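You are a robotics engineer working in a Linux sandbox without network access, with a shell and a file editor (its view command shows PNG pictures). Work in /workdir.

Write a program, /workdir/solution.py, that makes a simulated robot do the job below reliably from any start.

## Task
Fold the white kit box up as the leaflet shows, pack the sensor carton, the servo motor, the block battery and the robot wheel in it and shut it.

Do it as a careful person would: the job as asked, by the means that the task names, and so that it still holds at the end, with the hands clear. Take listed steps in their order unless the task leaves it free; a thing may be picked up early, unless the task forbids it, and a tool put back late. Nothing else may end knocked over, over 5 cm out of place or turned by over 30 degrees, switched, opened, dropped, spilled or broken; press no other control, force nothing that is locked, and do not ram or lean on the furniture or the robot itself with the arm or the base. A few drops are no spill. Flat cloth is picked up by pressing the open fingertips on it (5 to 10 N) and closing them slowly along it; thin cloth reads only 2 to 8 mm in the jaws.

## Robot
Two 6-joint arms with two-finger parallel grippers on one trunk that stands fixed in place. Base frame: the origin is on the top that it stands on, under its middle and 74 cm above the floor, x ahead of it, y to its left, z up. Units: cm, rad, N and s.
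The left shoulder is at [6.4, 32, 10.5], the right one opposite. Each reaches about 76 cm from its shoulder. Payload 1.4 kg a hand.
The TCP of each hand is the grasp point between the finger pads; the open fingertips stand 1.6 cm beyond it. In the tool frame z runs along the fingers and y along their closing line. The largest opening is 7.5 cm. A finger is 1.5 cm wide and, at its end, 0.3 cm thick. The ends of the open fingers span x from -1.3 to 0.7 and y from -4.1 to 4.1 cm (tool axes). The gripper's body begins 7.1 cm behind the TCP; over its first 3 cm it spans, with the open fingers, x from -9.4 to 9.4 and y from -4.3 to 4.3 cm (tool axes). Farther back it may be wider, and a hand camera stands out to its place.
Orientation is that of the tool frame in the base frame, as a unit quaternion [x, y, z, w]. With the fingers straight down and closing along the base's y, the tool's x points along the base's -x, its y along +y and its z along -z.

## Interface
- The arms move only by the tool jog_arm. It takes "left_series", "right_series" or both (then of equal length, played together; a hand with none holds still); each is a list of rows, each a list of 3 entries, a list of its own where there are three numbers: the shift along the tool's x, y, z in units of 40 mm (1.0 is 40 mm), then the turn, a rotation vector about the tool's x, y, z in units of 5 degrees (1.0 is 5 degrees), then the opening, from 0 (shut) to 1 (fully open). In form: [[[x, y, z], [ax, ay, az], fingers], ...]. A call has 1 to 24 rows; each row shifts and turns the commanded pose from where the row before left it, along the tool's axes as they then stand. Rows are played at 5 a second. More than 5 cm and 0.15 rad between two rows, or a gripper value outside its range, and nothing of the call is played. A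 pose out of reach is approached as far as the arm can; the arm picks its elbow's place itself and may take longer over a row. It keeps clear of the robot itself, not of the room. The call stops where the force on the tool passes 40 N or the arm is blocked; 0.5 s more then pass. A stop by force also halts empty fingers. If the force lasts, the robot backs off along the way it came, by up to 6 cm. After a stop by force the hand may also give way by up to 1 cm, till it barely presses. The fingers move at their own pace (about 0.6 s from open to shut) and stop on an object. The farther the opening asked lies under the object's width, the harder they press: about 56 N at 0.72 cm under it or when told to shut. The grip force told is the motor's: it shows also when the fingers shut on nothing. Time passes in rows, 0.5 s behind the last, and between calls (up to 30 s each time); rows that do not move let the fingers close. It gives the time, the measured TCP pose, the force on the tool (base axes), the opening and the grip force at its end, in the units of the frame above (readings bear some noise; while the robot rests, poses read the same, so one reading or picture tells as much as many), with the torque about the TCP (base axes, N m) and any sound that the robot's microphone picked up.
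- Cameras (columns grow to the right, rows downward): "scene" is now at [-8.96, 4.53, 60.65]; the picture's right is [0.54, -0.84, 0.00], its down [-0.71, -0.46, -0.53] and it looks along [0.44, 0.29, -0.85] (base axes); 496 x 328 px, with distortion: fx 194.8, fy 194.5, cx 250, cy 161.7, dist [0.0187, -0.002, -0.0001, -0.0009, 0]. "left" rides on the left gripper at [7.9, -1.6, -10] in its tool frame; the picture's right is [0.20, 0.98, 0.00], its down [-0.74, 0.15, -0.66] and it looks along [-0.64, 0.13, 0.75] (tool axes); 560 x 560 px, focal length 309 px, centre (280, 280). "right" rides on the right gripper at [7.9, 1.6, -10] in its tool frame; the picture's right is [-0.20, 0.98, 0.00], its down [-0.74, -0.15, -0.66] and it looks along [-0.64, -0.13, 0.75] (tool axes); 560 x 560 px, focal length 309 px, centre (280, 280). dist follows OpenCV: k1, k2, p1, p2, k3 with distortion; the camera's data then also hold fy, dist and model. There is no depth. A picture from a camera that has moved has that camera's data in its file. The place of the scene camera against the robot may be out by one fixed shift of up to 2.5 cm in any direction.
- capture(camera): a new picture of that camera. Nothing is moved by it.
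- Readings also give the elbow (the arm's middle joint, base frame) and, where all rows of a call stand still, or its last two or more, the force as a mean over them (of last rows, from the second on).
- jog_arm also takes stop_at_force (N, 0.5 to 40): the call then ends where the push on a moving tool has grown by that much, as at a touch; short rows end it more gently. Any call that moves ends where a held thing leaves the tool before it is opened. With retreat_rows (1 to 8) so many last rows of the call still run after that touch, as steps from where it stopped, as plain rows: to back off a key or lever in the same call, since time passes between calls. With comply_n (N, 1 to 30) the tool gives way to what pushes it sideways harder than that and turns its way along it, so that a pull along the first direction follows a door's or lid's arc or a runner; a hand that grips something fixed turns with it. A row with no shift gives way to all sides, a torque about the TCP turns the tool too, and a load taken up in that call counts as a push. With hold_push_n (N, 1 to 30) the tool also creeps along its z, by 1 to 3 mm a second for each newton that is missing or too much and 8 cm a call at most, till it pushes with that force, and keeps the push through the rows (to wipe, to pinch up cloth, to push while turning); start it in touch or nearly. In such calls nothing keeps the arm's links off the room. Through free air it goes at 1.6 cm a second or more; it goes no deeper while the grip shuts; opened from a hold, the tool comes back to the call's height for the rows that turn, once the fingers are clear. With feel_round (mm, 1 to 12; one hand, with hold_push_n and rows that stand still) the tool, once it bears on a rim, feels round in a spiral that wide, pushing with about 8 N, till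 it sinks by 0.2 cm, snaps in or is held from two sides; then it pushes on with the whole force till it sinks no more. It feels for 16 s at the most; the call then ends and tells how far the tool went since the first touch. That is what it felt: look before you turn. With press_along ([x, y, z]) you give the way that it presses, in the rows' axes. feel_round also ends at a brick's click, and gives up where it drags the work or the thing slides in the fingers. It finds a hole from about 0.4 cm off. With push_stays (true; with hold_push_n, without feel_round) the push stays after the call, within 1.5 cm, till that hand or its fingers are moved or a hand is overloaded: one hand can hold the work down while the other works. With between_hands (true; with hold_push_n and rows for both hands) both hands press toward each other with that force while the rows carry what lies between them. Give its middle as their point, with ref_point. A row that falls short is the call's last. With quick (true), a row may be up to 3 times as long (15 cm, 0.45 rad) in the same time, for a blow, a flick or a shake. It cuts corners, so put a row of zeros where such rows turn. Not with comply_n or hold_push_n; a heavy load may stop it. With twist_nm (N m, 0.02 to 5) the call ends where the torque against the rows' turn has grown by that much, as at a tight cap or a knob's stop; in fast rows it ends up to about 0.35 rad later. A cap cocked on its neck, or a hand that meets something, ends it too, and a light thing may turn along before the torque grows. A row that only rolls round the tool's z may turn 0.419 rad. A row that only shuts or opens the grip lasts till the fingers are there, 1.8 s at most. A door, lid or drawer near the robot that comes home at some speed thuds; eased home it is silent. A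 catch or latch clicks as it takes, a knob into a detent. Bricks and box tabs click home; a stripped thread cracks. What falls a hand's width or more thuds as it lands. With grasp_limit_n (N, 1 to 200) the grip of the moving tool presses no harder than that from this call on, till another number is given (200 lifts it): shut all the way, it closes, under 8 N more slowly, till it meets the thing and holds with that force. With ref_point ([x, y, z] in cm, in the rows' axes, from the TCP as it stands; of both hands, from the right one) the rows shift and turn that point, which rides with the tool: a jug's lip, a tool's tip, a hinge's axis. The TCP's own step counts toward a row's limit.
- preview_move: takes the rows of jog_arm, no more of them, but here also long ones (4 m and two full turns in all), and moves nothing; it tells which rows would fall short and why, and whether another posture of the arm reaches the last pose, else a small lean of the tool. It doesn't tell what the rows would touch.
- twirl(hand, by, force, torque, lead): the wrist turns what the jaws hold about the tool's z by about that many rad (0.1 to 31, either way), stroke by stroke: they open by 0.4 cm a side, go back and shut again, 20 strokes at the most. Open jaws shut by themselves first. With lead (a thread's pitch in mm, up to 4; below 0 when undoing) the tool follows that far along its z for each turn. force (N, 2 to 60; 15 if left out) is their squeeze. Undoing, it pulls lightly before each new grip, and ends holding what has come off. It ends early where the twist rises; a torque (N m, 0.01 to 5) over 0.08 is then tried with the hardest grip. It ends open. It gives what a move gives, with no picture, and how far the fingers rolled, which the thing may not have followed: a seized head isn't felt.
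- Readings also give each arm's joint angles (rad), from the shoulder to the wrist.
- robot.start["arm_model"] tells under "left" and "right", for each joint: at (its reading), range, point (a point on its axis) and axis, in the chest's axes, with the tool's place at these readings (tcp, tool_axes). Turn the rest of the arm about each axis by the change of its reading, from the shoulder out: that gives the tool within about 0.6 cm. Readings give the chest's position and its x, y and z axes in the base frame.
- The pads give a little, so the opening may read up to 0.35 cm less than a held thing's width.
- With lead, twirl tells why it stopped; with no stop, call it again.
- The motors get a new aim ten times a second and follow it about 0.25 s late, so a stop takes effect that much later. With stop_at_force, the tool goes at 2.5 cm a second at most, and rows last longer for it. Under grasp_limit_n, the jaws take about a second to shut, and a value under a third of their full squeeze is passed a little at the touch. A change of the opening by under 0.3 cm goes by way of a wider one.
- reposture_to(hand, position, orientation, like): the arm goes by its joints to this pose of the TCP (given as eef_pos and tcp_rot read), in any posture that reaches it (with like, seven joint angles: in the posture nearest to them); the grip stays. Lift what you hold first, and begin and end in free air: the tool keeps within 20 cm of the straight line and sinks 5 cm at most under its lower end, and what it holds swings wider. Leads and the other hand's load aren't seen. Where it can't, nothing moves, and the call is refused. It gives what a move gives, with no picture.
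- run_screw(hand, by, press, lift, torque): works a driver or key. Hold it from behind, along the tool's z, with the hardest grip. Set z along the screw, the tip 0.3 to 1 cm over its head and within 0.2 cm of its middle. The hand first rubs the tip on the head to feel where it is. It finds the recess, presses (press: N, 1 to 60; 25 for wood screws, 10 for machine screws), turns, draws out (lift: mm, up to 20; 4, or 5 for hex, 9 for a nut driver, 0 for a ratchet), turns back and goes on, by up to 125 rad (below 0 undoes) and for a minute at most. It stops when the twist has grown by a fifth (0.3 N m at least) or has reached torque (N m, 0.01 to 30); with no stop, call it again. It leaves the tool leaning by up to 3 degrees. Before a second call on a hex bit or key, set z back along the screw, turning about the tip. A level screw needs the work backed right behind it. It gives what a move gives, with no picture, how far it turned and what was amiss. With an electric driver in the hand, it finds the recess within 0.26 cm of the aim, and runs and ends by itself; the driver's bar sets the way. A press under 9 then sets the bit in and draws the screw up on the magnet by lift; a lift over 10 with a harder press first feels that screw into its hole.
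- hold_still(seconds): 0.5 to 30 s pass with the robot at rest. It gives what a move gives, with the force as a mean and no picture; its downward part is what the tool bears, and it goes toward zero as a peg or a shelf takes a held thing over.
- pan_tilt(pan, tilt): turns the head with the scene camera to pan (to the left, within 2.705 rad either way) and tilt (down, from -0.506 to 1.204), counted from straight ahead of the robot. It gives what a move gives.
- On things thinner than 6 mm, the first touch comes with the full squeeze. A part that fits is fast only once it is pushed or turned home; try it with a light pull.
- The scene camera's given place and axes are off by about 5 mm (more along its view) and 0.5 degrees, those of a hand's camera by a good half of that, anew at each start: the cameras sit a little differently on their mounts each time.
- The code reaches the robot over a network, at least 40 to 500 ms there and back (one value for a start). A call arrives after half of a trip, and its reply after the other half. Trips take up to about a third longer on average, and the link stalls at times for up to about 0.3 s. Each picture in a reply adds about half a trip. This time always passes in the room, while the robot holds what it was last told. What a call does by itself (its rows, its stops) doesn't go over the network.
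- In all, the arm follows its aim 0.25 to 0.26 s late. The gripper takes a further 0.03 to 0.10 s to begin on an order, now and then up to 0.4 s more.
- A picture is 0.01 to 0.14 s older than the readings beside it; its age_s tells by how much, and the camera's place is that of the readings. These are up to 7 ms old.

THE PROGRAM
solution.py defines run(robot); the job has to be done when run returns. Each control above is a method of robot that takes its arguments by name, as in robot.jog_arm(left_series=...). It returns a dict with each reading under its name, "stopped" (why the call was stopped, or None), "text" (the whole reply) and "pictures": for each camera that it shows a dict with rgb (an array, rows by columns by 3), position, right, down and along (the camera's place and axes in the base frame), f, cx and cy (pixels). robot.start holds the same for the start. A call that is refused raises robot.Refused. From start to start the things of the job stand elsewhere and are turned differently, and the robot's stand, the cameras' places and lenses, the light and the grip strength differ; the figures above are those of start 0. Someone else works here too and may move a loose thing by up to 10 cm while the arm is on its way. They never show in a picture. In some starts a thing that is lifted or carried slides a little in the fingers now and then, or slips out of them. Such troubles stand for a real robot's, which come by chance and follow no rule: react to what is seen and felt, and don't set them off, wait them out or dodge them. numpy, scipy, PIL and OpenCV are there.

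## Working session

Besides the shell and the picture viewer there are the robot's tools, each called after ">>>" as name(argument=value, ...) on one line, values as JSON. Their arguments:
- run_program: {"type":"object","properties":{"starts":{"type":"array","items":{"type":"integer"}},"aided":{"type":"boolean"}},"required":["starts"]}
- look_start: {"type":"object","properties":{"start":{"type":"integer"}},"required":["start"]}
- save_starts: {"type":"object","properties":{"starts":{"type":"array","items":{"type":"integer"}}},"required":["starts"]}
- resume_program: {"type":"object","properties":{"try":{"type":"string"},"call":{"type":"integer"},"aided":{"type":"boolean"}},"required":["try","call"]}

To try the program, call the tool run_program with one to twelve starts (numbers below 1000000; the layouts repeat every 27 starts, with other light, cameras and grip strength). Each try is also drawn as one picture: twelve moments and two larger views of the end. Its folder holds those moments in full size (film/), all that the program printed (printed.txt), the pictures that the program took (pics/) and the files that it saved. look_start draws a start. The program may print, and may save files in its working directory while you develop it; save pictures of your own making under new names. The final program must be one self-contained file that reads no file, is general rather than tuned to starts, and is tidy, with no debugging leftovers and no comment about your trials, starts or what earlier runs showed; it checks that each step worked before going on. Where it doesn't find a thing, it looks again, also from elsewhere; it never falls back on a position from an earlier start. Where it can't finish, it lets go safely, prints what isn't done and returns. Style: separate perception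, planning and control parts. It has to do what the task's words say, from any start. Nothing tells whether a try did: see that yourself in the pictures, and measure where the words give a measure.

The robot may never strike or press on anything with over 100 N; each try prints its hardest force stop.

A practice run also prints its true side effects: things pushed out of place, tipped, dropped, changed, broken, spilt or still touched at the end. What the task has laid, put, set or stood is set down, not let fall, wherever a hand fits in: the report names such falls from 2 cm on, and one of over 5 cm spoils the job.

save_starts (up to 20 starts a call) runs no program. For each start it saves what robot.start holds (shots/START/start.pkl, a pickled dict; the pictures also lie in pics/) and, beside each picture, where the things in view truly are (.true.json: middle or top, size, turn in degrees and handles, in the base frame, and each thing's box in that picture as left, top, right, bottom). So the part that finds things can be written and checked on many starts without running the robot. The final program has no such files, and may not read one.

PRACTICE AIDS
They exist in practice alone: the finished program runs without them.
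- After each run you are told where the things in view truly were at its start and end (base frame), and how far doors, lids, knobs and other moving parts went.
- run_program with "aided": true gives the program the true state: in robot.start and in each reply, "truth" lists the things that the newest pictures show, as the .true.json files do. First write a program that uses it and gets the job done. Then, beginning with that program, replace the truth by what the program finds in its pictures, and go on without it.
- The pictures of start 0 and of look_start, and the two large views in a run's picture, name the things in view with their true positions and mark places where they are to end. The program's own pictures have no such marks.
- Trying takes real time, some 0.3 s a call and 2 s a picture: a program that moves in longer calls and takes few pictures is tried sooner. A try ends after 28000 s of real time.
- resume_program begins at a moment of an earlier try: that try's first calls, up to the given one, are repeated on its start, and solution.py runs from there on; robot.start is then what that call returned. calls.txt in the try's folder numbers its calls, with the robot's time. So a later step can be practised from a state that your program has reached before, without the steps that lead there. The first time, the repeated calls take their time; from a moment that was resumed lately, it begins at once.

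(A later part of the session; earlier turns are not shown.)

```bash
cd /workdir; for s in 81 97 106; do echo "#### $s"; tools/o.sh 046 $s 800 9999 "^lifted|^bent|^held|^ready|^ look|^left|^eased|^top|^taken|^see" | cut -c1-90 | sed -E 's/ F\[[^]]*\]//; s/^(slid|down) (t[0-9]+) \[[^]]*\]/\1 \2/' | tr '\n' ';' | cut -c1-3300; echo; done
```

```text
#### 81
slid t850 FW=36 IW=56 box [28.2, -4.3] 149.0 t0 est [27.3 -4.5 5;slid t870 S+=81 box [27.8, -4.9] 150.0 t0 est [27 -5.1 60.5];== FrontRoll front wall t870 ;shut t906 [6 2.2 3.3] w0.89 WT=47 IW=125 S+=87 fe+=90 S-=87 fe-=90;rocked t934 [5.9 1.7 0.6] w0.88 WT=78 IW=103 box [27.7, -5.2] 151.0; ! heard click, click;== move ('wing', 1) t967 ;goal [14 14 130.01] 4.4 1 t967 ;slid t1001 S+=92 box [14.1, 14.9] -140.0 t0 est [13.3 14.7 13;== EdgeLift ('wing', 1) t1001 ;== Overbend ('wing', 1) t1028 ;BLOCKED stopped in row 3 (right hand): the force on the tool passed its limit at 40 N (t t;== Overbend ('wing', 1) t1058 ;== Overbend ('wing', 1) t1119 ;== Overbend ('wing', 1) t1170 ;== EdgeLift ('wing', -1) t1218 ;== Overbend ('wing', -1) t1247 ;== EdgeLift flap t1297 ;== Overbend flap t1325 ;== move back wall t1372 ;goal [26 2 90.01] 2.1 3 t1372 ;slid t1415 S+=90 box [27.9, 2.1] 179.0 t0 est [27.1 1.9 88.9];== LidLift back wall t1415 ;== LidSwing back wall t1444 ;== pack sensor carton t1517 ;BLOCKED the sensor carton is not between the fingers t1528 ;== pack sensor carton t1543 ;BLOCKED the sensor carton is not between the fingers t1553 ;== pack sensor carton t1568 ;down t1598 w5.31 box [28.3, 1.8] 179.0;== pack servo motor t1600 box [28.7, 1.9] 178.0;down t1632 w3.94 box [28.7, 1.9] 178.0;== pack block battery t1635 box [29.0, 1.9] 178.0;down t1667 w4.59 box [29.0, 1.9] 178.0;== pack robot wheel t1669 box [29.1, 1.9] 178.0;BLOCKED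 stopped in row 4 (left hand): the force on the tool passed its limit at 40 N (th t;Not done: pack the parts, shut the lid (it takes too long).;end t2325 est [28.1 1.6 87.3];

#### 97
slid t825 box [27.1, -18.0] -150.0 t0 est [26.3 -17.9 480.7];== FrontRoll front wall t825 ;shut t865 [6.3 0 1.9] w0.85 FW=90 WT=69 IW=111; ! right hand out of reach row 15 (row 15: the arm would meet the other arm; short by 0.5 ;BLOCKED the arm does not reach there t883 box [27.4, -18.1, 0.4] -150.0 t2; look l False 141 0.51 FW-0~12(52) WT5~12(41) IW7~12(67) fe-91~12(87);== FrontRoll front wall t904 FW=52 WT=41 IW=67 S-=83 fe-=87 box [27.3, -18.5] -152.0;shut t943 [6.2 -0.1 1.1] w0.84 FW=90 WT=67 IW=113 box [27.3, -18.6] -152.0 t1; ! right hand out of reach row 1 (row 1: the arm would meet the robot's body; short by 0.5;BLOCKED the arm does not reach there t969 box [28.2, -18.5, 0.7] -151.0 t4;== FrontRoll front wall t986 FW=52 WT=41 IW=67 S-=83 fe-=86 box [27.3, -18.7] -156.0;shut t1032 [6.3 -0.1 1.3] w0.85 WT=73 IW=107; ! right hand out of reach row 3 (row 3: the arm would meet the robot's body; short by 0.6;BLOCKED the arm does not reach there t1059 WT=72;== FrontRoll front wall t1074 FW=52 WT=41 IW=67 S-=83 fe-=87 box [28.3, -19.1] -154.0;shut t1122 [6.3 -0.2 0.8] w0.86 FW=90 WT=66 IW=114 box [28.5, -19.2] -154.0 t1; ! right hand out of reach row 2 (row 2: the arm would meet the robot's body; short by 0.9;BLOCKED the arm does not reach there t1149 ;== FrontRoll front wall t1165 FW=53 WT=41 IW=67 be+=89 S-=83 fe-=87 box [29.1, -19.6] -152;shut t1201 [6.3 -0.2 0.7] w0.84 WT=67 IW=113 box [29.1, -19.6] -152.0 t1; ! right hand out of reach row 14 (row 14: the arm would meet the other arm; short by 1.5 ;BLOCKED the arm does not reach there t1215 FW=90 box [28.9, -19.9, 1.6] -153.0 t10;== move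 front wall t1225 FW=53 WT=41 IW=67 S-=83 fe-=88 box [28.7, -20.2] -158.0;goal [30 -18 110.01] 1.9 43 t1225 ;slid t1272 box [30.5, -18.4] -160.0 t0 est [29.7 -18.1 470.6];== FrontRoll front wall t1272 ;shut t1316 [6.2 0.4 0.9] w0.80 FW=90 WT=67 IW=113 box [30.5, -18.5] -160.0; ! heard click, click;== EdgeLift ('wing', 1) t1362 ;== EdgeLift flap t1395 ;== EdgeLift flap t1424 ;== move ('wing', 1) t1453 ;goal [14 -16 230.02] 4.4 2 t1453 ;slid t1503 be+=90 box [14.5, -16.0] -47.0 t0 est [13.6 -15.7 583;== Overbend ('wing', 1) t1503 ;== EdgeLift ('wing', -1) t1570 ;== EdgeLift ('wing', -1) t1605 ;== EdgeLift ('wing', -1) t1632 ;== EdgeLift ('wing', -1) t1659 ;== EdgeLift ('wing', -1) t1686 ;BLOCKED stopped in row 7 (right hand): the force on the tool passed its limit at 40 N (t t;== EdgeLift ('wing', -1) t1705 ;== Overbend ('wing', -1) t1733 ;== Overbend ('wing', -1) t1787 ;== Overbend flap t1833 ;== Overbend flap t1890 ;== LidLift back wall t1930 ;== move back wall t1968 ;goal [26 2 90.01] 1.0 5 t1968 box [15.2, -14.6] -48.0;slid t2020 box [22.9, -1.5] -160.0 t0 est [22 -1.4 470.2];slid t2050 box [27.1, 1.9] 179.0 t0 est [26.1 2 450 ];== LidSwing back wall t2050 ;== pack sensor carton t2134 ;down t2164 w5.25 box [27.0, 1.9] 179.0;== pack servo motor t2167 box [27.4, 2.0] 179.0;down t2198 w5.30 ;== pack block battery t2201 box [27.3, 1.9] 179.0;BLOCKED stopped in row 1 (right hand): the held thing left the tool; the commanded pose t2;== pack block battery t2236 ;down t2265 w2.51 box [27.3, 1.9] 179.0;== pack robot wheel t2268 box [27.3, 1.9] 179.0;down t2299 w4.61 box [27.3, 1.9] 179.0;Not done: pack the parts, shut the lid (it takes too long).;end t2305 box 

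#### 106
== Square ('side', -1) t812 ;== move front wall t834 ;goal [18 -2 300.02] 0.9 51 t834 ;slid t900 fe+=87 S-=79 box [25.1, -19.8] 62.0 t0 est [25 -19.8;slid t927 box [18.2, -2.5] 31.0 t0 est [18.1 -2.4 300.3];== FrontRoll front wall t927 ;shut t964 [5.9 -0.5 3.8] w1.54 IW=119 S-=85 WT=23; ! heard click, click;== move ('wing', 1) t1006 ;goal [12 -10 150.01] 4.4 15 t1006 ;slid t1058 WT=77 box [16.3, -0.3] 160.0 t0 est [16.2 -0.2 429.9];slid t1086 S-=90 box [12.4, -10.0] -119.0 t0 est [12.3 -10 509.8;== EdgeLift ('wing', 1) t1086 ;== Overbend ('wing', 1) t1117 ;== EdgeLift ('wing', -1) t1172 ;== EdgeLift ('wing', -1) t1205 ;== EdgeLift ('wing', -1) t1231 ;== Overbend ('wing', -1) t1256 ;== move flap t1306 ;goal [16 12 110.01] 4.1 3 t1306 ;slid t1359 box [15.9, 11.7] -159.0 t0 est [16 12 470.6];== EdgeLift flap t1359 ;== Overbend flap t1388 ;== LidLift back wall t1442 ;== LidSwing back wall t1481 ;== pack sensor carton t1562 ;== pack sensor carton t1570 ;== pack sensor carton t1577 ;== pack sensor carton t1584 ;== pack sensor carton t1592 ;== pack sensor carton t1599 ;== pack sensor carton t1606 ;== pack sensor carton t1614 ;== pack sensor carton t1621 ;== pack sensor carton t1629 ;== pack sensor carton t1636 ;== pack sensor carton t1643 ;== pack sensor carton t1650 ;== pack sensor carton t1657 ;== pack sensor carton t1665 ;== pack sensor carton t1673 ;== pack sensor carton t1680 ;== pack sensor carton t1689 ;== pack sensor carton t1696 ;== pack sensor carton t1704 ;== pack sensor carton t1712 ;== pack sensor carton t1720 ;== pack sensor carton t1727 ;== pack sensor carton t1734 ;== pack sensor carton t1742 ;== pack sensor carton t1750 ;== pack sensor carton t1757 ;== pack sensor carton t1764 ;== pack sensor carton t1772 ;== pack sensor carton t1780 ;Not done: pack the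 parts, shut the lid (not all parts lie in the box).;end t1787 est [16 12.1 470.6];
```

```bash
cd /workdir; cat tools/selfcol.py tools/lib.py; tools/o.sh 046 106 1540 1590 | cut -c1-110
```

```text
import sys,re,glob; sys.path.insert(0,'/workdir/tools')
from lib import *
def cmd_paths(log):
    """commanded joint poses for each row of each jog call"""
    aim={h:(np.array(log[0][2][h+'_eef_pos']),Rotation.from_quat(log[0][2][h+'_tcp_rot']).as_matrix()) for h in HANDS}; op={h:7.5 for h in HANDS}; prev=log[0][2]
    for i,(n,k,r) in enumerate(log):
        if n!='jog_arm': continue
        N=max(len(k.get(h+'_series',[])) for h in HANDS); rows=[]
        for j in range(N):
            for h in HANDS:
                if h+'_series' in k:
                    s,w,o=k[h+'_series'][j]; p,R=aim[h]; aim[h]=(p+R@np.array(s)*4,R@from_rotvec(np.radians(5)*np.array(w))); op[h]=o*7.5
            rows.append({h:(inverse(h,*aim[h])[0],op[h]) for h in HANDS})
        msg={h:r[key] for h in HANDS for key in r if key.startswith(h) and 'out of reach' in key}
        meas={h:(np.array(r[h+'_eef_pos']),Rotation.from_quat(r[h+'_tcp_rot']).as_matrix()) for h in HANDS}
        yield i,rows,msg,r,k,meas
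        for h in HANDS:
            if r['stopped'] or h in msg: aim[h]=meas[h]
NAMES=['f%d'%(i//2) for i in range(20)]+['h%d'%i for i in range(11)]+['w0','w1']+['fa%d'%i for i in range(6)]+['ua%d'%i for i in range(5)]
if __name__=='__main__':
  for run in sys.argv[1:]:
    log,_=load(run); seen=0
    for i,rows,msg,r,k,meas in cmd_paths(log):
        for h,m in msg.items():
            j=int(re.search(r'row (\d+)',m)[1])-1; row=rows[j]
            a=arm_balls(h,*row[h]); b=arm_balls(OTHER[h],*row[OTHER[h]]); D=np.linalg.norm(a[0][:,None]-b[0],axis=2)-a[1][:,None]-b[1]; u,v=np.unravel_index(D.argmin(),D.shape)
            mast=np.linalg.norm(a[0][:,:2],axis=1)-MAST_RADIUS-a[1]
            if j>0 or 0: print(run[4:],i,h[0],j+1,len(rows),re.sub(r'.*would meet (the )?','',m)[:32],'mut %.1f %s/%s'%(D.min(),NAMES[u],NAMES[v]),'mast %.1f %s'%(mast.min(),NAMES[mast.argmin()]),a[0][mast.argmin()].round(0),'body %.1f'%body_clearance(h,*a))
import os; os.environ["OMP_NUM_THREADS"]=os.environ["OPENBLAS_NUM_THREADS"]="1"
import glob,pickle
_src=''.join(open(f).read() for f in sorted(glob.glob('/workdir/src/[a-e]_*.py'))+['/workdir/dev/harness.py']); open('/tmp/libsrc.py','w').write(_src)
exec(compile(_src,'/tmp/libsrc.py','exec'))
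def load(run):
    d=glob.glob('/workdir/runs/%s'%run)[0]; return pickle.load(open(d+'/log.pkl','rb')),pickle.load(open(d+'/states.pkl','rb'))
def estimate_at(states,call):
    E=Estimate(); c=[l for l in states['looks'] if l[0]>=call] or states['looks'][-1:]; vars(E).update(pickle.loads(c[0][2])); return E
def show(log,states,calls):
    for i in calls:
        n,k,r=log[i]
        if 'time' not in r: print(i,n,k); continue
        E=estimate_at(states,i); o=''
        for h in HANDS:
            if h+'_series' not in k and n=='jog_arm' and not r['stopped']: continue
            q=inverse(h,np.array(r[h+'_eef_pos']),Rotation.from_quat(r[h+'_tcp_rot']).as_matrix())[0]; p,R=E.true_pose(h,q)
            o+=' %s n%d tip%s F%s w%.2f g%.0f'%(h[0],len(k.get(h+'_series',[])),((p+R@fingertip(0,0)-E.origin)@E.heading).round(2),(np.array(r[h+'_ft_force'])@E.heading).round(0),r[h+'_gripper_width'],r[h+'_gripper_force'])
        print(i,n[:3],'t%.1f'%r['time'],o,r.get('heard') or '',(r['stopped'] or '')[:200])
see sensor carton [44.92 4.04] 112 0.97 t1559 
see servo motor [36.37 0.97] 284 0.93 t1562 
== pack sensor carton t1562 
see sensor carton [45.23 4.51] -50 0.21 t1566 
see sensor carton [44.81 3.92] 112 0.98 t1570 
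== pack sensor carton t1570 
see sensor carton [45.01 5.09] 134 0.18 t1574 
see sensor carton [44.85 3.92] 112 0.98 t1577 
== pack sensor carton t1577 
see sensor carton [45.27 4.48] -54 0.20 t1581 
see sensor carton [44.85 3.88] 112 0.98 t1584 
== pack sensor carton t1584 
see sensor carton [45.23 4.48] -54 0.24 t1588 
```

```bash
cd /workdir; python3 tools/selfcol.py 046_start97 046_start98 046_start107 046_start81 046_start106; sed -n '/^def part_colour/,$p;/^def spot_part/,$p' src/b_zscene.py | uniq | head -90; cat > /tmp/v.py <<'E'
import sys; sys.path.insert(0,'tools'); from lib import *; from mont import mont
ims=[]
for run,ts in (('046_start106',(1566,1570)),('046_start81',(1521,1672,1700,1740))):
    log,st=load(run); t=0; caps=[]
    for i,(n,k,r) in enumerate(log):
        t=r.get('time',t)
        if n=='capture' and k['camera']!='scene': caps.append((t,i,r['pictures'][k['camera']]['rgb']))
    for T in ts:
        c=min(caps,key=lambda c:abs(c[0]-T)); print(run,c[:2]); ims.append(c[2])
mont(ims,'view/a.png',3,labels=['']*99)
E
python3 /tmp/v.py; cat tools/mont.py
```

```text
def spot_part(views, name, edges):
    """Roughly where a part's colour shows on the table, or None."""
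    grid, layers = ground_grid((-30, 80), (-95, 95), 0.5), []
    for view in views:
        layers.append(look_up(view, filled(coloured(view, name), 3).astype(np.float32), grid + 2 * Z))
    share = np.nansum(layers, 0) / np.maximum(np.isfinite(layers).sum(0), 1) * ((grid[..., :2] @ edges[:, :2].T + edges[:, 2]).min(-1) > 2)
    share = cv2.GaussianBlur(share, (0, 0), 2.5) - 1.2 * cv2.GaussianBlur(share, (0, 0), 9)
    return grid.reshape(-1, 3)[share.argmax()] + TRAY_FLOOR * Z if share.max() > 0.15 else None

def fit_part(view, name, near):
    """The place and the yaw of a part that stands near this place, and the share of its picture that this explains."""
    colour = cv2.morphologyEx(coloured(view, name).astype(np.uint8), cv2.MORPH_OPEN, np.ones((3, 3)))
    around = view.project(near + block((9, 9, 2)))
    low, high = np.clip([around.min(0), around.max(0)], 0, view.size).astype(int)
    crop = np.s_[low[1]:high[1], low[0]:high[0]]
    if not colour[crop].any():
        return near, 0.0, 0.0
    labels = cv2.connectedComponents(filled(colour[crop], 7))[1]
    seen, shown = labels == np.bincount(labels.ravel())[1:].argmax() + 1, view.hidden[crop] == 0
    hull = cv2.fillConvexPoly(np.zeros(seen.shape, np.uint8), cv2.convexHull(cv2.findNonZero(seen.astype(np.uint8))), 1)
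    seen |= (hull > 0) & (view.rgb[crop].min(2) > 130)  # labels and glare

    def overlap(pose):
        drawn = np.zeros(seen.shape, np.uint8)
        for body in LOOKS[name]:
            pixels = view.project(body @ turn(Z, pose[2]).T + [*pose[:2], near[2]]) - low
            cv2.fillConvexPoly(drawn, cv2.convexHull((16 * pixels).astype(np.int32)), 1, shift=4)
        return (drawn & seen).sum() / max(((drawn & shown) | seen).sum(), 0.7 * drawn.sum(), 1)

    def climb(pose):
        for size in (0.6, 0.6, 0.3, 0.3, 0.15, 0.15, 0.07, 0.04):
            for step in np.diag([size, size, size / 2]):
                pose = max((pose, pose + step, pose - step), key=overlap)
        return pose

    pose = max((climb(np.r_[near[:2], yaw]) for yaw in np.arange(0, 6.2, np.pi / 4)), key=overlap)
    place, axes = np.r_[pose[:2], near[2]], turn(Z, pose[2])
    if name == 'block battery':
        cap, foot = nearest(log_colours(view, 1.5).max(2), view.project(place + np.array([(1.6, 0, 1.7), (-2.8, 0, 1.7)]) @ axes.T))
        if foot < cap:
            return place - 1.2 * axes[:, 0], pose[2] + np.pi, overlap(pose)
    return place, pose[2], overlap(pose)
import sys, cv2, numpy as np
def mont(files,out,cols=3,scale=1.0,labels=None):
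    ims=[cv2.imread(f) if isinstance(f,str) else f for f in files]
    ims=[cv2.resize(i,None,fx=scale,fy=scale,interpolation=cv2.INTER_CUBIC if scale>1 else cv2.INTER_AREA) for i in ims]
    h=max(i.shape[0] for i in ims); w=max(i.shape[1] for i in ims)
    rows=(len(ims)+cols-1)//cols
    M=np.zeros((rows*h,cols*w,3),np.uint8)
    for k,i in enumerate(ims):
        r,c=divmod(k,cols); M[r*h:r*h+i.shape[0],c*w:c*w+i.shape[1]]=i
        lab=labels[k] if labels else (files[k][-28:] if isinstance(files[k],str) else str(k))
        cv2.putText(M,lab,(c*w+3,r*h+14),0,0.45,(0,255,255),1)
    cv2.imwrite(out,M)
if __name__=='__main__':
    mont(sys.argv[4:],sys.argv[1],int(sys.argv[2]),float(sys.argv[3]))Traceback (most recent call last):
  File "/workdir/tools/selfcol.py", line 22, in <module>
    log,_=load(run); seen=0
          ~~~~^^^^^
  File "/workdir/tools/lib.py", line 6, in load
    d=glob.glob('/workdir/runs/%s'%run)[0]; return pickle.load(open(d+'/log.pkl','rb')),pickle.load(open(d+'/states.pkl','rb'))
                                                               ~~~~^^^^^^^^^^^^^^^^^^^
FileNotFoundError: [Errno 2] No such file or directory: '/workdir/runs/046_start97/log.pkl'
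Traceback (most recent call last):
  File "/tmp/v.py", line 4, in <module>
    log,st=load(run); t=0; caps=[]
           ~~~~^^^^^
  File "/workdir/tools/lib.py", line 6, in load
    d=glob.glob('/workdir/runs/%s'%run)[0]; return pickle.load(open(d+'/log.pkl','rb')),pickle.load(open(d+'/states.pkl','rb'))
                                                               ~~~~^^^^^^^^^^^^^^^^^^^
FileNotFoundError: [Errno 2] No such file or directory: '/workdir/runs/046_start106/log.pkl'
```

```bash
cd /workdir; ls runs/046_start97 runs/046_start106; ls runs/046_*/log.pkl; ls runs/046_start106/pics | wc -l; ls runs/046_start106/pics | tail -4; tail -3 runs/046_start106/calls.txt | cut -c1-200; df -h /workdir | tail -1; cat runs/046_start106/printed.txt | tail -5 | cut -c1-300; ls -la runs/046_start98/*.pkl; cat runs/046_start106/pics/$(ls runs/046_start106/pics | grep json | tail -1) | head -c 600
```

```text
runs/046_start106:
calls.txt
film.png
out.txt
printed.txt
solution.py
states.pkl

runs/046_start97:
calls.txt
film.png
out.txt
printed.txt
solution.py
states.pkl
runs/046_start105/log.pkl
0
777 1783.1 s jog_arm
778 1783.3 s capture
779 1786.6 s jog_arm
/dev/vda        252G  2.5G   79G   3% /
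-rw-r--r-- 1 agent agent 1003975 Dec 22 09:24 runs/046_start98/states.pklls: cannot access 'runs/046_start106/pics': No such file or directory
ls: cannot access 'runs/046_start106/pics': No such file or directory
ls: cannot access 'runs/046_start106/pics': No such file or directory
cat: runs/046_start106/pics/: No such file or directory
```

```bash
cd /workdir; ls -laS runs/*/log.pkl | head -3; ls -d runs/04[3-6]*/pics | wc -l; ls -la runs/046_start105; cat tools/keep.py | head -20; grep -n "^def coloured" -A14 src/b_zscene.py; grep -n "^LOOKS" -B3 -A6 src/b_zscene.py
```

```text
-rw-r--r-- 1 agent agent 40741563 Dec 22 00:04 runs/034_start6/log.pkl
-rw-r--r-- 1 agent agent 40318491 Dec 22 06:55 runs/045_start69/log.pkl
-rw-r--r-- 1 agent agent 38331463 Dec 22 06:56 runs/045_start73/log.pkl
0
total 22648
drwxr-xr-x   2 agent agent     4096 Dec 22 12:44 .
drwxr-xr-x 106 agent agent     4096 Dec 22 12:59 ..
-rw-r--r--   1 agent agent     1444 Jan  1  1970 calls.txt
-rw-r--r--   1 agent agent  1427005 Jan  1  1970 film.png
-rw-r--r--   1 agent agent 21487066 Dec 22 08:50 log.pkl
-rw-r--r--   1 agent agent     1122 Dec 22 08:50 out.txt
-rw-r--r--   1 agent agent        0 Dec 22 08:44 printed.txt
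-rw-r--r--   1 agent agent   156622 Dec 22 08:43 solution.py
-rw-r--r--   1 agent agent    95473 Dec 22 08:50 states.pkl
import pickle,re,glob
exec(open('/workdir/tools/src.py').read())
np.set_printoptions(precision=1,suppress=True,linewidth=160)
O=pickle.load(open('/workdir/runs/018_start6/probe.pkl','rb')); D=[]
for ql,qr,w,g,t in O:
    m=re.search(r'right hand would fall short: row (\d+).*?meet the other arm',t)
    if m and 'left hand would' not in t: k=int(m[1])-1; D.append((ql,qr,w,g,k))
    elif t.startswith('every'): D.append((ql,qr,w,g,23))
if __name__=='__main__':
    print(len(D),sum(d[4]==0 for d in D),sum(d[4]==23 for d in D))
    for w in (0,7.5):
        G=np.array([d[3][min(d[4],22)] for d in D if d[2]==w]); print(w,np.percentile(G,[0,5,25,50,75,90,95,100]))
    from collections import defaultdict; S=defaultdict(list)
    for ql,qr,w,g,k in D:
        if 0<k<23:
            a,b=arm_balls('left',ql,w),arm_balls('right',qr[k],w); M=np.linalg.norm(a[0][:,None]-b[0],axis=-1)-a[1][:,None]-b[1]; i,j=np.unravel_index(M.argmin(),M.shape)
            nm=lambda i:'fing' if i<20 else 'rail' if i<26 else 'motor' if i<29 else 'cam' if i<31 else 'arm'
            S[tuple(sorted((nm(i),nm(j))))].append(M.min())
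    for k,v in S.items(): print(k,len(v),np.percentile(v,[0,25,50,75,100]))
25:def coloured(view, name):
26-    """Where a picture has the colour of this thing, with the cast of the light taken out."""
27-    rgb = cv2.GaussianBlur(view.rgb.astype(np.float32), (0, 0), 0.6) + 3
28-    plain = rgb[(rgb[..., 1] < 1.1 * rgb[..., 0]) & (rgb[..., 1] > 45) & (rgb[..., 0] < 250)]
29-    cast = plain / plain[:, 1:2]
30-    cast = np.median(cast[cast[:, 2] >= np.percentile(cast[:, 2], 60)], 0)
31-    hue, saturation, value = cv2.split(cv2.cvtColor((rgb / cast).astype(np.float32), cv2.COLOR_RGB2HSV))
32-    middle, reach, least = COLOURS[name]
33-    return (abs((hue - middle + 180) % 360 - 180) < reach) & (saturation > least) & (value > 28) & (view.hidden == 0)
34-
35-
36-def ground_grid(x, y, step):
37-    return np.stack(np.meshgrid(np.arange(*x, step), np.arange(*y, step), [0.0], indexing='ij'), -1)[:, :, 0]
38-
39-
180-# ------------------------------------------------------------------------------------------------------
181-
182-# What has the part's colour, as convex bodies in the part's own frame.
183:LOOKS = {'sensor carton': [block((5.4, 3.6, 1.8))], 'servo motor': [block((3.95, 3.5, 2), (0, -0.3)), block((5.3, 0.3, 2), (0, 0.55))],
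184-         'block battery': [block((3.25, 2.55, 1.7), (-0.6, 0))], 'robot wheel': [np.array([1.65 * level(a) + 1.8 * Z for a in range(0, 360, 20)])]}
185-
186-
187-def filled(mask, gap):
188-    mask = cv2.morphologyEx(mask.astype(np.uint8), cv2.MORPH_CLOSE, np.ones((gap, gap)))
189-    return cv2.drawContours(mask, cv2.findContours(mask, cv2.RETR_EXTERNAL, cv2.CHAIN_APPROX_SIMPLE)[0], -1, 1, -1)ls: cannot access 'runs/04[3-6]*/pics': No such file or directory
```

View /workdir/runs/046_start106/film.png

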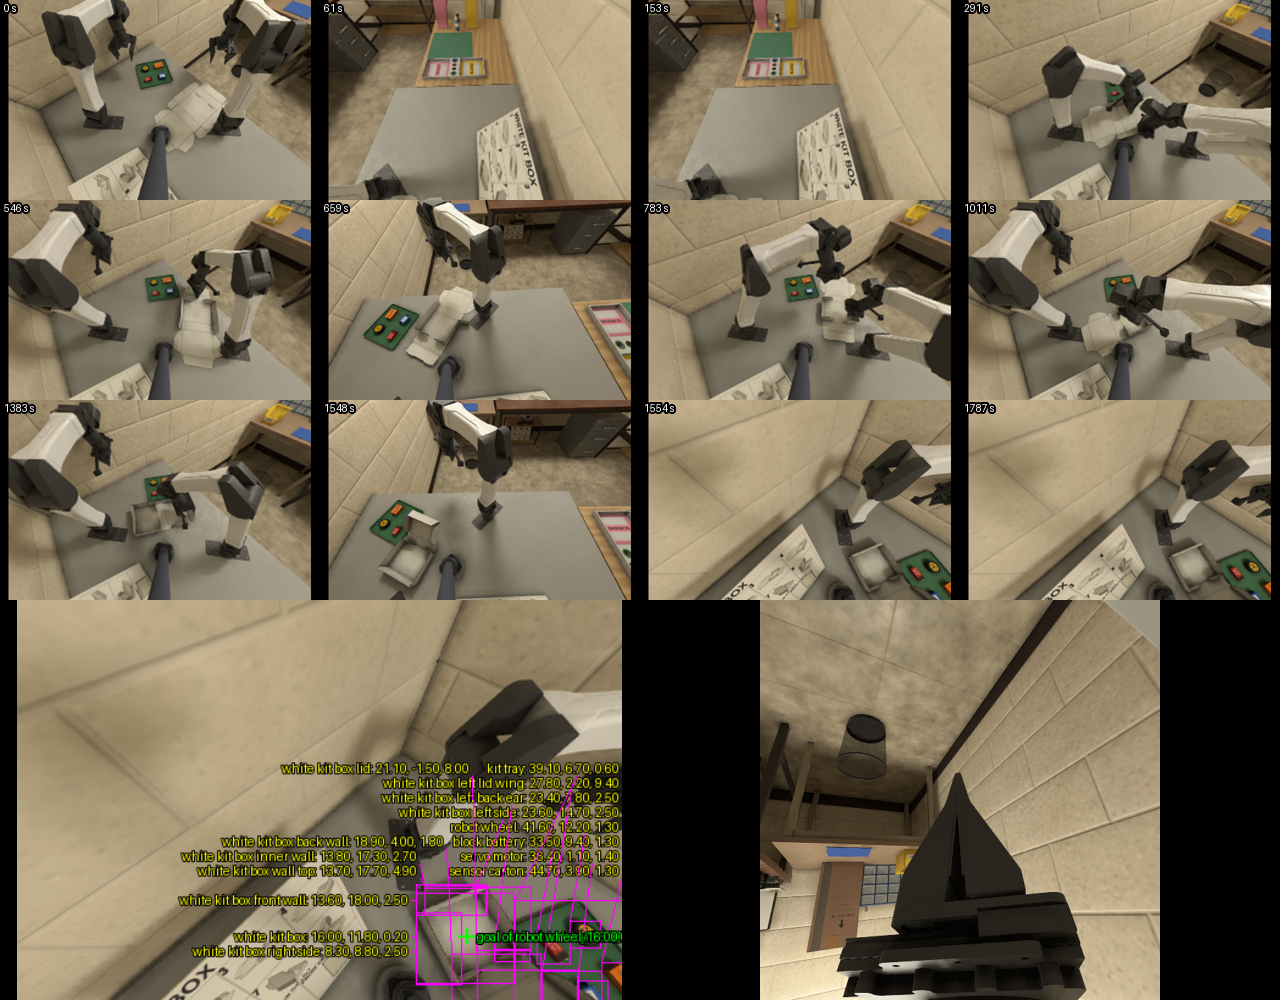

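```bash
cd /workdir; tools/o.sh 046 81 1500 1790 "^ look" | cut -c1-135 | head -62; tools/o.sh 046 97 2200 2270 | cut -c1-120
```

```text
see block battery [24.04 47.98] 421 0.96 t1517 
== pack sensor carton t1517 
see sensor carton [22.42 60.27] 58 0.90 t1519 
ready t1525 [1.1 l 270 0 270] 
taken t1528 [58 5 2.1] F[4 3 -12.] w4.31 
BLOCKED the sensor carton is not between the fingers t1528 
see sensor carton [22.42 61.03] 58 0.97 t1543 
== pack sensor carton t1543 
see sensor carton [22.32 61.08] 58 0.99 t1545 
ready t1550 [1.1 l 90 0 90] 
taken t1553 [58.7 4.7 2.2] F[2 2 -6.] w4.07 
BLOCKED the sensor carton is not between the fingers t1553 
see sensor carton [22.96 61.5 ] 58 0.97 t1568 
== pack sensor carton t1568 
see sensor carton [22.78 61.58] 58 0.98 t1574 
ready t1580 [0.7 l 90 -15 90] 
taken t1582 [60.5 4.3 1.3] F[1 3 -4.] w5.30 
down t1598 [1.8 -4 1 ] F[-1 1 -6.] w5.31 box [28.3, 1.8] 179.0
== pack servo motor t1600 box [28.7, 1.9] 178.0
see servo motor [29.39 55.68] 49 0.97 t1608 
ready t1613 [0.3 l 90 -15 90] 
taken t1616 [53.9 -2 0.7] F[1 2 -1.] w3.94 
down t1632 [-3 -3.8 0.3] F[-0 2 -3.] w3.94 box [28.7, 1.9] 178.0
== pack block battery t1635 box [29.0, 1.9] 178.0
see block battery [24.81 49.1 ] 60 0.86 t1642 
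ready t1648 [1.4 l 90 0 90] 
taken t1651 [47.3 2.7 0.4] F[1 5 7.] w4.59 
down t1667 [2.2 2.7 0.1] F[0 2 -2.] w4.59 box [29.0, 1.9] 178.0
== pack robot wheel t1669 box [29.1, 1.9] 178.0
see robot wheel [18.43 54.66] 135 0.85 t1677 
BLOCKED stopped in row 4 (left hand): the force on the tool passed its limit at 40 N (th t1683 
Not done: pack the parts, shut the lid (it takes too long).
== pack block battery t2201 box [27.3, 1.9] 179.0
see block battery [21.36 -62.38] 404 0.96 t2206 
ready t2214 [0.8 r 0 0 270] 
taken t2217 [-64.3 4.6 0.4] F[1 0 1.] w2.57 
BLOCKED stopped in row 1 (right hand): the held thing left the tool; the commanded pose t2220 
see block battery [22.57 -60.23] 87 0.74 t2236 
== pack block battery t2236 
see block battery [22.5 -60.75] 86 0.85 t2241 
ready t2245 [0.8 r 180 0 90] 
taken t2248 [-62.9 3.1 0.6] F[0 -0 -1.] w2.56 
down t2265 [2.3 3.3 0.4] F[-0 0 -4.] w2.51 box [27.3, 1.9] 179.0
== pack robot wheel t2268 box [27.3, 1.9] 179.0
```

```bash
cd /workdir; cat > /tmp/v.py <<'E'
import sys,glob,pickle,re
seen=set()
for f in sorted(glob.glob('runs/0[0-4]*/log.pkl'))[::-1]:
    try: log=pickle.load(open(f,'rb'))
    except Exception: continue
    for i,(n,k,r) in enumerate(log):
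        if r.get('stopped') or 'out of reach' in r.get('text','') or n=='reposture_to':
            t=' | '.join(l for l in r['text'].split('\n') if not re.match(r'(left|right)_|chest|head|time',l)); key=re.sub(r'[-\d.]+|left|right','',t)[:150]
            if key not in seen: seen.add(key); print(f[5:-8],i,n,t[:520])
E
python3 /tmp/v.py | head -30; grep -n "JOINT_LAG\|JOINT_STIFF\|^PARKED\|^LID_PARTS\|^LID_EDGES\|^HINGE_GROUPS" src/a_geometry.py; grep -l reposture exp/* old/* -r | head
```

```text
042_start5 1 jog_arm left hand out of reach, approached as far as the arm can: row 1 (row 1: joint 4 at its end (1 is at the shoulder); short by 1.0 cm and 0.017 rad) | left joints allow a turn about the tool's z of: [0.524, -0.524] | stops so far: 1
041_start22 101 jog_arm left hand out of reach, approached as far as the arm can: row 3 (row 3: the arm would meet the other arm; short by 1.1 cm and 0.0 rad) | left joints allow a turn about the tool's z of: [0.0, 0.0]
041_start22 106 jog_arm left hand out of reach, approached as far as the arm can: row 7 (row 7: the arm would meet the robot's body; short by 1.8 cm and 0.052 rad) | left joints allow a turn about the tool's z of: [0.0, -3.142]
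039_start33 61 jog_arm left joints allow a turn about the tool's z of: [0.175, -4.189] | stops so far: 1, the hardest at 40 N | stopped in row 3 (left hand): the force on the tool passed its limit at 40 N (the readings are from after the stop); the commanded pose is now the measured one
033_start6 22 jog_arm right joints allow a turn about the tool's z of: [1.047, -3.142] | stops so far: 1 | stopped in row 18 (right hand): the arm was blocked; the commanded pose is now the measured one
030_start6 20 jog_arm right joints allow a turn about the tool's z of: [2.094, -2.094] | stops so far: 1 | stopped in row 2 (left hand): the arm was blocked (hand on something outside); the commanded pose is now the measured one
021_start6 2 jog_arm left joints allow a turn about the tool's z of: [1.92, -2.269] | the left forearm leant on something, up to 22 N | stops so far: 1, the hardest at 42 N | stopped in row 6 (left hand): the force on the tool passed its limit at 42 N (the readings are from after the stop); the commanded pose is now the measured one
67:JOINT_STIFFNESS = np.array([80, 80, 80, 10.5, 10.5, 10.5])
68:JOINT_LAG = np.radians([0.28, 0.55, 0.5, 0.52, 0.52, 0.4])
69:PARKED = np.array([-0.1, -0.1, 1.6, 1.2, 1.57, 0])
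210:LID_EDGES = ('wing', 1), ('wing', -1), 'flap'
211:LID_PARTS = 'back wall', 'lid', *LID_EDGES
```

```bash
cd /workdir; cat > exp/sy.py <<'E'
def main(d):
    import sys, traceback; sys.stdout=open('out.txt','w',1); A=d.arms
    home={h:inverse(h,np.array([30.,SIDE[h]*34,14]),hanging(-X))[0] for h in HANDS}
    def off(tag):
        for h in HANDS:
            e=[]
            for s in (1,-1):
                A.play({h:[(home[h]+s*.04,0),(home[h]+s*.04,0),(home[h],0),(home[h],0)]}); e.append(A.joints(h)-home[h])
            m=np.mean(e,0); print(tag,h,np.degrees(m),forward(h,home[h]+m)[0]-forward(h,home[h])[0],'t%.1f'%A.reading['time'])
    def sync(like=True):
        for h in HANDS:
            p,R=forward(h,A.aim[h])
            try:
                A.reading=d.robot.reposture_to(hand=h,position=p.tolist(),orientation=Rotation.from_matrix(R).as_quat().tolist(),like=A.reading[h+'_joint angles'])
                print('  rep',[l for l in A.reading['text'].split('\n') if not re.match(r'(left|right)_|chest|head',l)],np.degrees(A.joints(h)-A.aim[h]))
            except d.robot.Refused as e: print('refused',e)
    def down(h,z,n=12): 
        return [(inverse(h,np.array([30.,SIDE[h]*34,zz]),hanging(-X))[0],0) for zz in np.linspace(14,z,n)]
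    try:
        off('base'); sync(); off('base+sync')
        A.play({'left':down('left',-1.5)})
        try: A.play({'right':down('right',-12,20)})
        except Blocked as b: print(b)
        off('stop'); sync(); off('stop+sync')
        A.play({'left':[(inverse('left',np.array([30.,0,14]),hanging(Y))[0],0)]})
        try: A.play({'right':[(inverse('right',np.array([30.,2,14]),hanging(-Y))[0],0)]})
        except Blocked as b: print(b,A.reading['text'][-300:])
        for h in ('right','left'): A.play({h:[(home[h],0)]})
        off('short'); sync(); off('short+sync')
        A.play({'right':down('right',-1.5)})
        try: A.play({'left':down('left',-12,20)})
        except Blocked as b: print(b)
        sync(); off('stop+sync at once')
    except Exception: traceback.print_exc(file=sys.stdout)
E
./mk.sh exp/sy.py
```

```text
(no output)
```

>>> run_program(starts=[3], aided=true)

```text
start 3: the program ran to its end; ended at 86 s after 44 calls; force stops 2, the hardest at 53 N; side effects: none; picture: runs/049_start3/film.png
truly, at the start (base frame, cm): white kit box middle [20.3, -14.5, 0.2], turned 73.0 degrees; sensor carton middle [25.5, 5.9, 1.3], turned -153.0 degrees; white kit box inside top [20.2, -14.4, 0.3], turned 73.0 degrees; servo motor middle [22.0, 14.0, 1.4], turned -162.0 degrees; block battery middle [30.1, 17.5, 1.3], turned -151.0 degrees; robot wheel middle [33.5, 9.6, 1.3], turned -157.0 degrees; white kit box inner wall middle [34.0, -18.7, 0.2], turned to 0.0 degrees (shut 90.0, open 0.0); white kit box left front ear middle [26.0, -27.2, 0.2], turned to -0.0 degrees (shut 90.0, open 0.0); white kit box wall top middle [31.5, -17.9, 0.2], turned to -0.0 degrees (shut 90.0, open 0.0); white kit box front wall middle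 [29.0, -17.1, 0.2], turned to -0.0 degrees (shut 90.0, open 0.0); kit tray middle [27.8, 11.7, 0.6], turned -157.0 degrees; white kit box left side middle [17.2, -24.5, 0.2], turned to -0.0 degrees (shut 90.0, open 0.0); white kit box right front ear middle [32.3, -7.2, 0.2], turned to -0.0 degrees (shut 90.0, open 0.0); white kit box right side middle [23.5, -4.4, 0.2], turned to -0.0 degrees (shut 90.0, open 0.0); white kit box left back ear middle [8.7, -21.8, 0.2], turned to 0.0 degrees (shut 90.0, open 0.0); white kit box back wall middle [11.7, -11.8, 0.2], turned to -0.0 degrees (shut 90.0, open 0.0)
truly, at the end (base frame, cm): white kit box middle [20.3, -14.5, 0.2], turned 73.0 degrees; sensor carton middle [25.5, 5.9, 1.3], turned -153.0 degrees; white kit box inside top [20.2, -14.4, 0.3], turned 73.0 degrees; servo motor middle [22.0, 14.0, 1.4], turned -162.0 degrees; block battery middle [30.1, 17.5, 1.3], turned -151.0 degrees; robot wheel middle [33.5, 9.6, 1.3], turned -157.0 degrees; white kit box left front ear middle [26.0, -27.2, 0.2], turned to -0.0 degrees (shut 90.0, open 0.0); white kit box inner wall middle [34.0, -18.7, 0.2], turned to 0.0 degrees (shut 90.0, open 0.0); white kit box wall top middle [31.5, -17.9, 0.2], turned to -0.0 degrees (shut 90.0, open 0.0); white kit box left side middle [17.2, -24.5, 0.2], turned to -0.0 degrees (shut 90.0, open 0.0); white kit box front wall middle [29.0, -17.1, 0.2], turned to -0.0 degrees (shut 90.0, open 0.0); kit tray middle [27.8, 11.7, 0.6], turned -157.0 degrees; white kit box left back ear middle [8.7, -21.8, 0.2], turned to 0.0 degrees (shut 90.0, open 0.0); white kit box right front ear middle [32.3, -7.2, 0.2], turned to -0.0 degrees (shut 90.0, open 0.0); white kit box back wall middle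 [11.7, -11.8, 0.2], turned to -0.0 degrees (shut 90.0, open 0.0); white kit box right side middle [23.5, -4.4, 0.2], turned to -0.0 degrees (shut 90.0, open 0.0)
truly, parts that move: white kit box inner wall turns from 90 (shut) to 0 (open) degrees: 0 at the start, 0 to 0 on the way, 0 at the end; white kit box left front ear turns from 90 (shut) to 0 (open) degrees: -0 at the start, -0 to -0 on the way, -0 at the end; white kit box wall top turns from 90 (shut) to 0 (open) degrees: -0 at the start, -0 to -0 on the way, -0 at the end; white kit box front wall turns from 90 (shut) to 0 (open) degrees: -0 at the start, -0 to -0 on the way, -0 at the end; white kit box left side turns from 90 (shut) to 0 (open) degrees: -0 at the start, -0 to -0 on the way, -0 at the end; white kit box right front ear turns from 90 (shut) to 0 (open) degrees: -0 at the start, -0 to -0 on the way, -0 at the end; white kit box right side turns from 90 (shut) to 0 (open) degrees: -0 at the start, -0 to -0 on the way, -0 at the end; white kit box left back ear turns from 90 (shut) to 0 (open) degrees: 0 at the start, 0 to 0 on the way, 0 at the end
```

```bash
cd /workdir; cat runs/049_start3/out.txt | cut -c1-330
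```

```text
base left [ -5.02   1.85  -1.5   -3.35   3.39 -51.99] [-0.09  0.03 -0.  ] t6.1
base right [ -4.34   1.6   -0.79  -3.56   3.53 -51.42] [-0.22  0.24 -0.25] t12.4
  rep ['time: 13.4'] [-0.34 -0.46 -0.17 -0.71 -0.63 -0.24]
  rep ['time: 14.5'] [ 0.11 -0.41  0.27 -0.75 -0.39  0.35]
base+sync left [ -5.02   1.87  -1.41  -3.65   3.45 -51.83] [ 0.    0.09 -0.04] t17.7
base+sync right [ -4.33   1.78  -1.96  -3.06   3.42 -51.11] [0.05 0.19 0.24] t21.0
stopped in row 15 (right hand): the force on the tool passed its limit at 50 N (the readings are from after the stop); the commanded pose is now the measured one
stop left [ -4.47   1.95  -0.13  -5.28   3.46 -51.72] [ 0.23 -0.09 -0.61] t31.6
stop right [ -4.46   1.3    0.74  -6.42   3.96 -51.6 ] [ 0.3  -0.09 -0.75] t35.3
  rep ['time: 36.4', 'stops so far: 1, the hardest at 50 N'] [-0.13 -0.03  0.6  -0.34 -0.51 -0.  ]
  rep ['time: 37.6', 'stops so far: 1, the hardest at 50 N'] [-0.12 -0.28  0.52 -0.48 -0.15 -0.02]
stop+sync left [ -4.83   1.49  -1.19  -3.42   3.38 -51.68] [-0.17 -0.07 -0.02] t40.9
stop+sync right [ -4.24   1.59  -1.17  -3.34   3.39 -51.26] [-0.14  0.3  -0.07] t44.1
  ! right hand out of reach, approached as far as the arm can row 8 (row 8: the arm would meet the other arm; short by 1.9 cm and 0.052 rad)
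the arm does not reach there  8: the arm would meet the other arm; short by 1.9 cm and 0.052 rad)
right joints allow a turn about the tool's z of: [0.0, -2.443]
chest position: [0.01, -0.02, 10.51]
chest axes: [[1.0, 0.0, 0.0], [0.0, 1.0, 0.0], [0.0, 0.0, 1.0]]
head pan, tilt: [0.007, 1.087]
stops so far: 1, the hardest at 50 N
short left [ -5.21   1.93  -1.41  -3.52   3.39 -51.93] [-0.06  0.12 -0.07] t57.7
short right [ -5.19   1.81  -1.29  -3.49   3.41 -52.22] [-0.14 -0.09 -0.09] t61.0
  rep ['time: 62.0', 'stops so far: 1, the hardest at 50 N'] [-0.47 -0.1  -0.65 -0.43 -0.49 -0.27]
  rep ['time: 63.0', 'stops so far: 1, the hardest at 50 N'] [-0.4  -0.57 -0.32 -0.44 -0.48 -0.31]
short+sync left [ -4.44   1.52  -1.27  -3.16   3.62 -51.48] [-0.22 -0.17 -0.01] t66.2
short+sync right [ -5.15   1.56  -1.04  -3.55   3.51 -52.01] [-0.21 -0.09 -0.11] t69.5
stopped in row 14 (left hand): the force on the tool passed its limit at 53 N (the readings are from after the stop); the commanded pose is now the measured one
  rep ['time: 77.4', 'stops so far: 2, the hardest at 53 N'] [-0.07 -0.04 -0.08  0.21  0.07  0.04]
  rep ['time: 78.4', 'stops so far: 2, the hardest at 53 N'] [-0.11 -0.04 -0.07  0.1  -0.   -0.11]
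stop+sync at once left [ -5.22   1.58  -1.43  -3.21   3.42 -52.25] [-0.22  0.08  0.05] t82.0
stop+sync at once right [ -5.15   2.15  -1.56  -3.5    3.46 -52.11] [-0.01 -0.13 -0.08] t85.7
```

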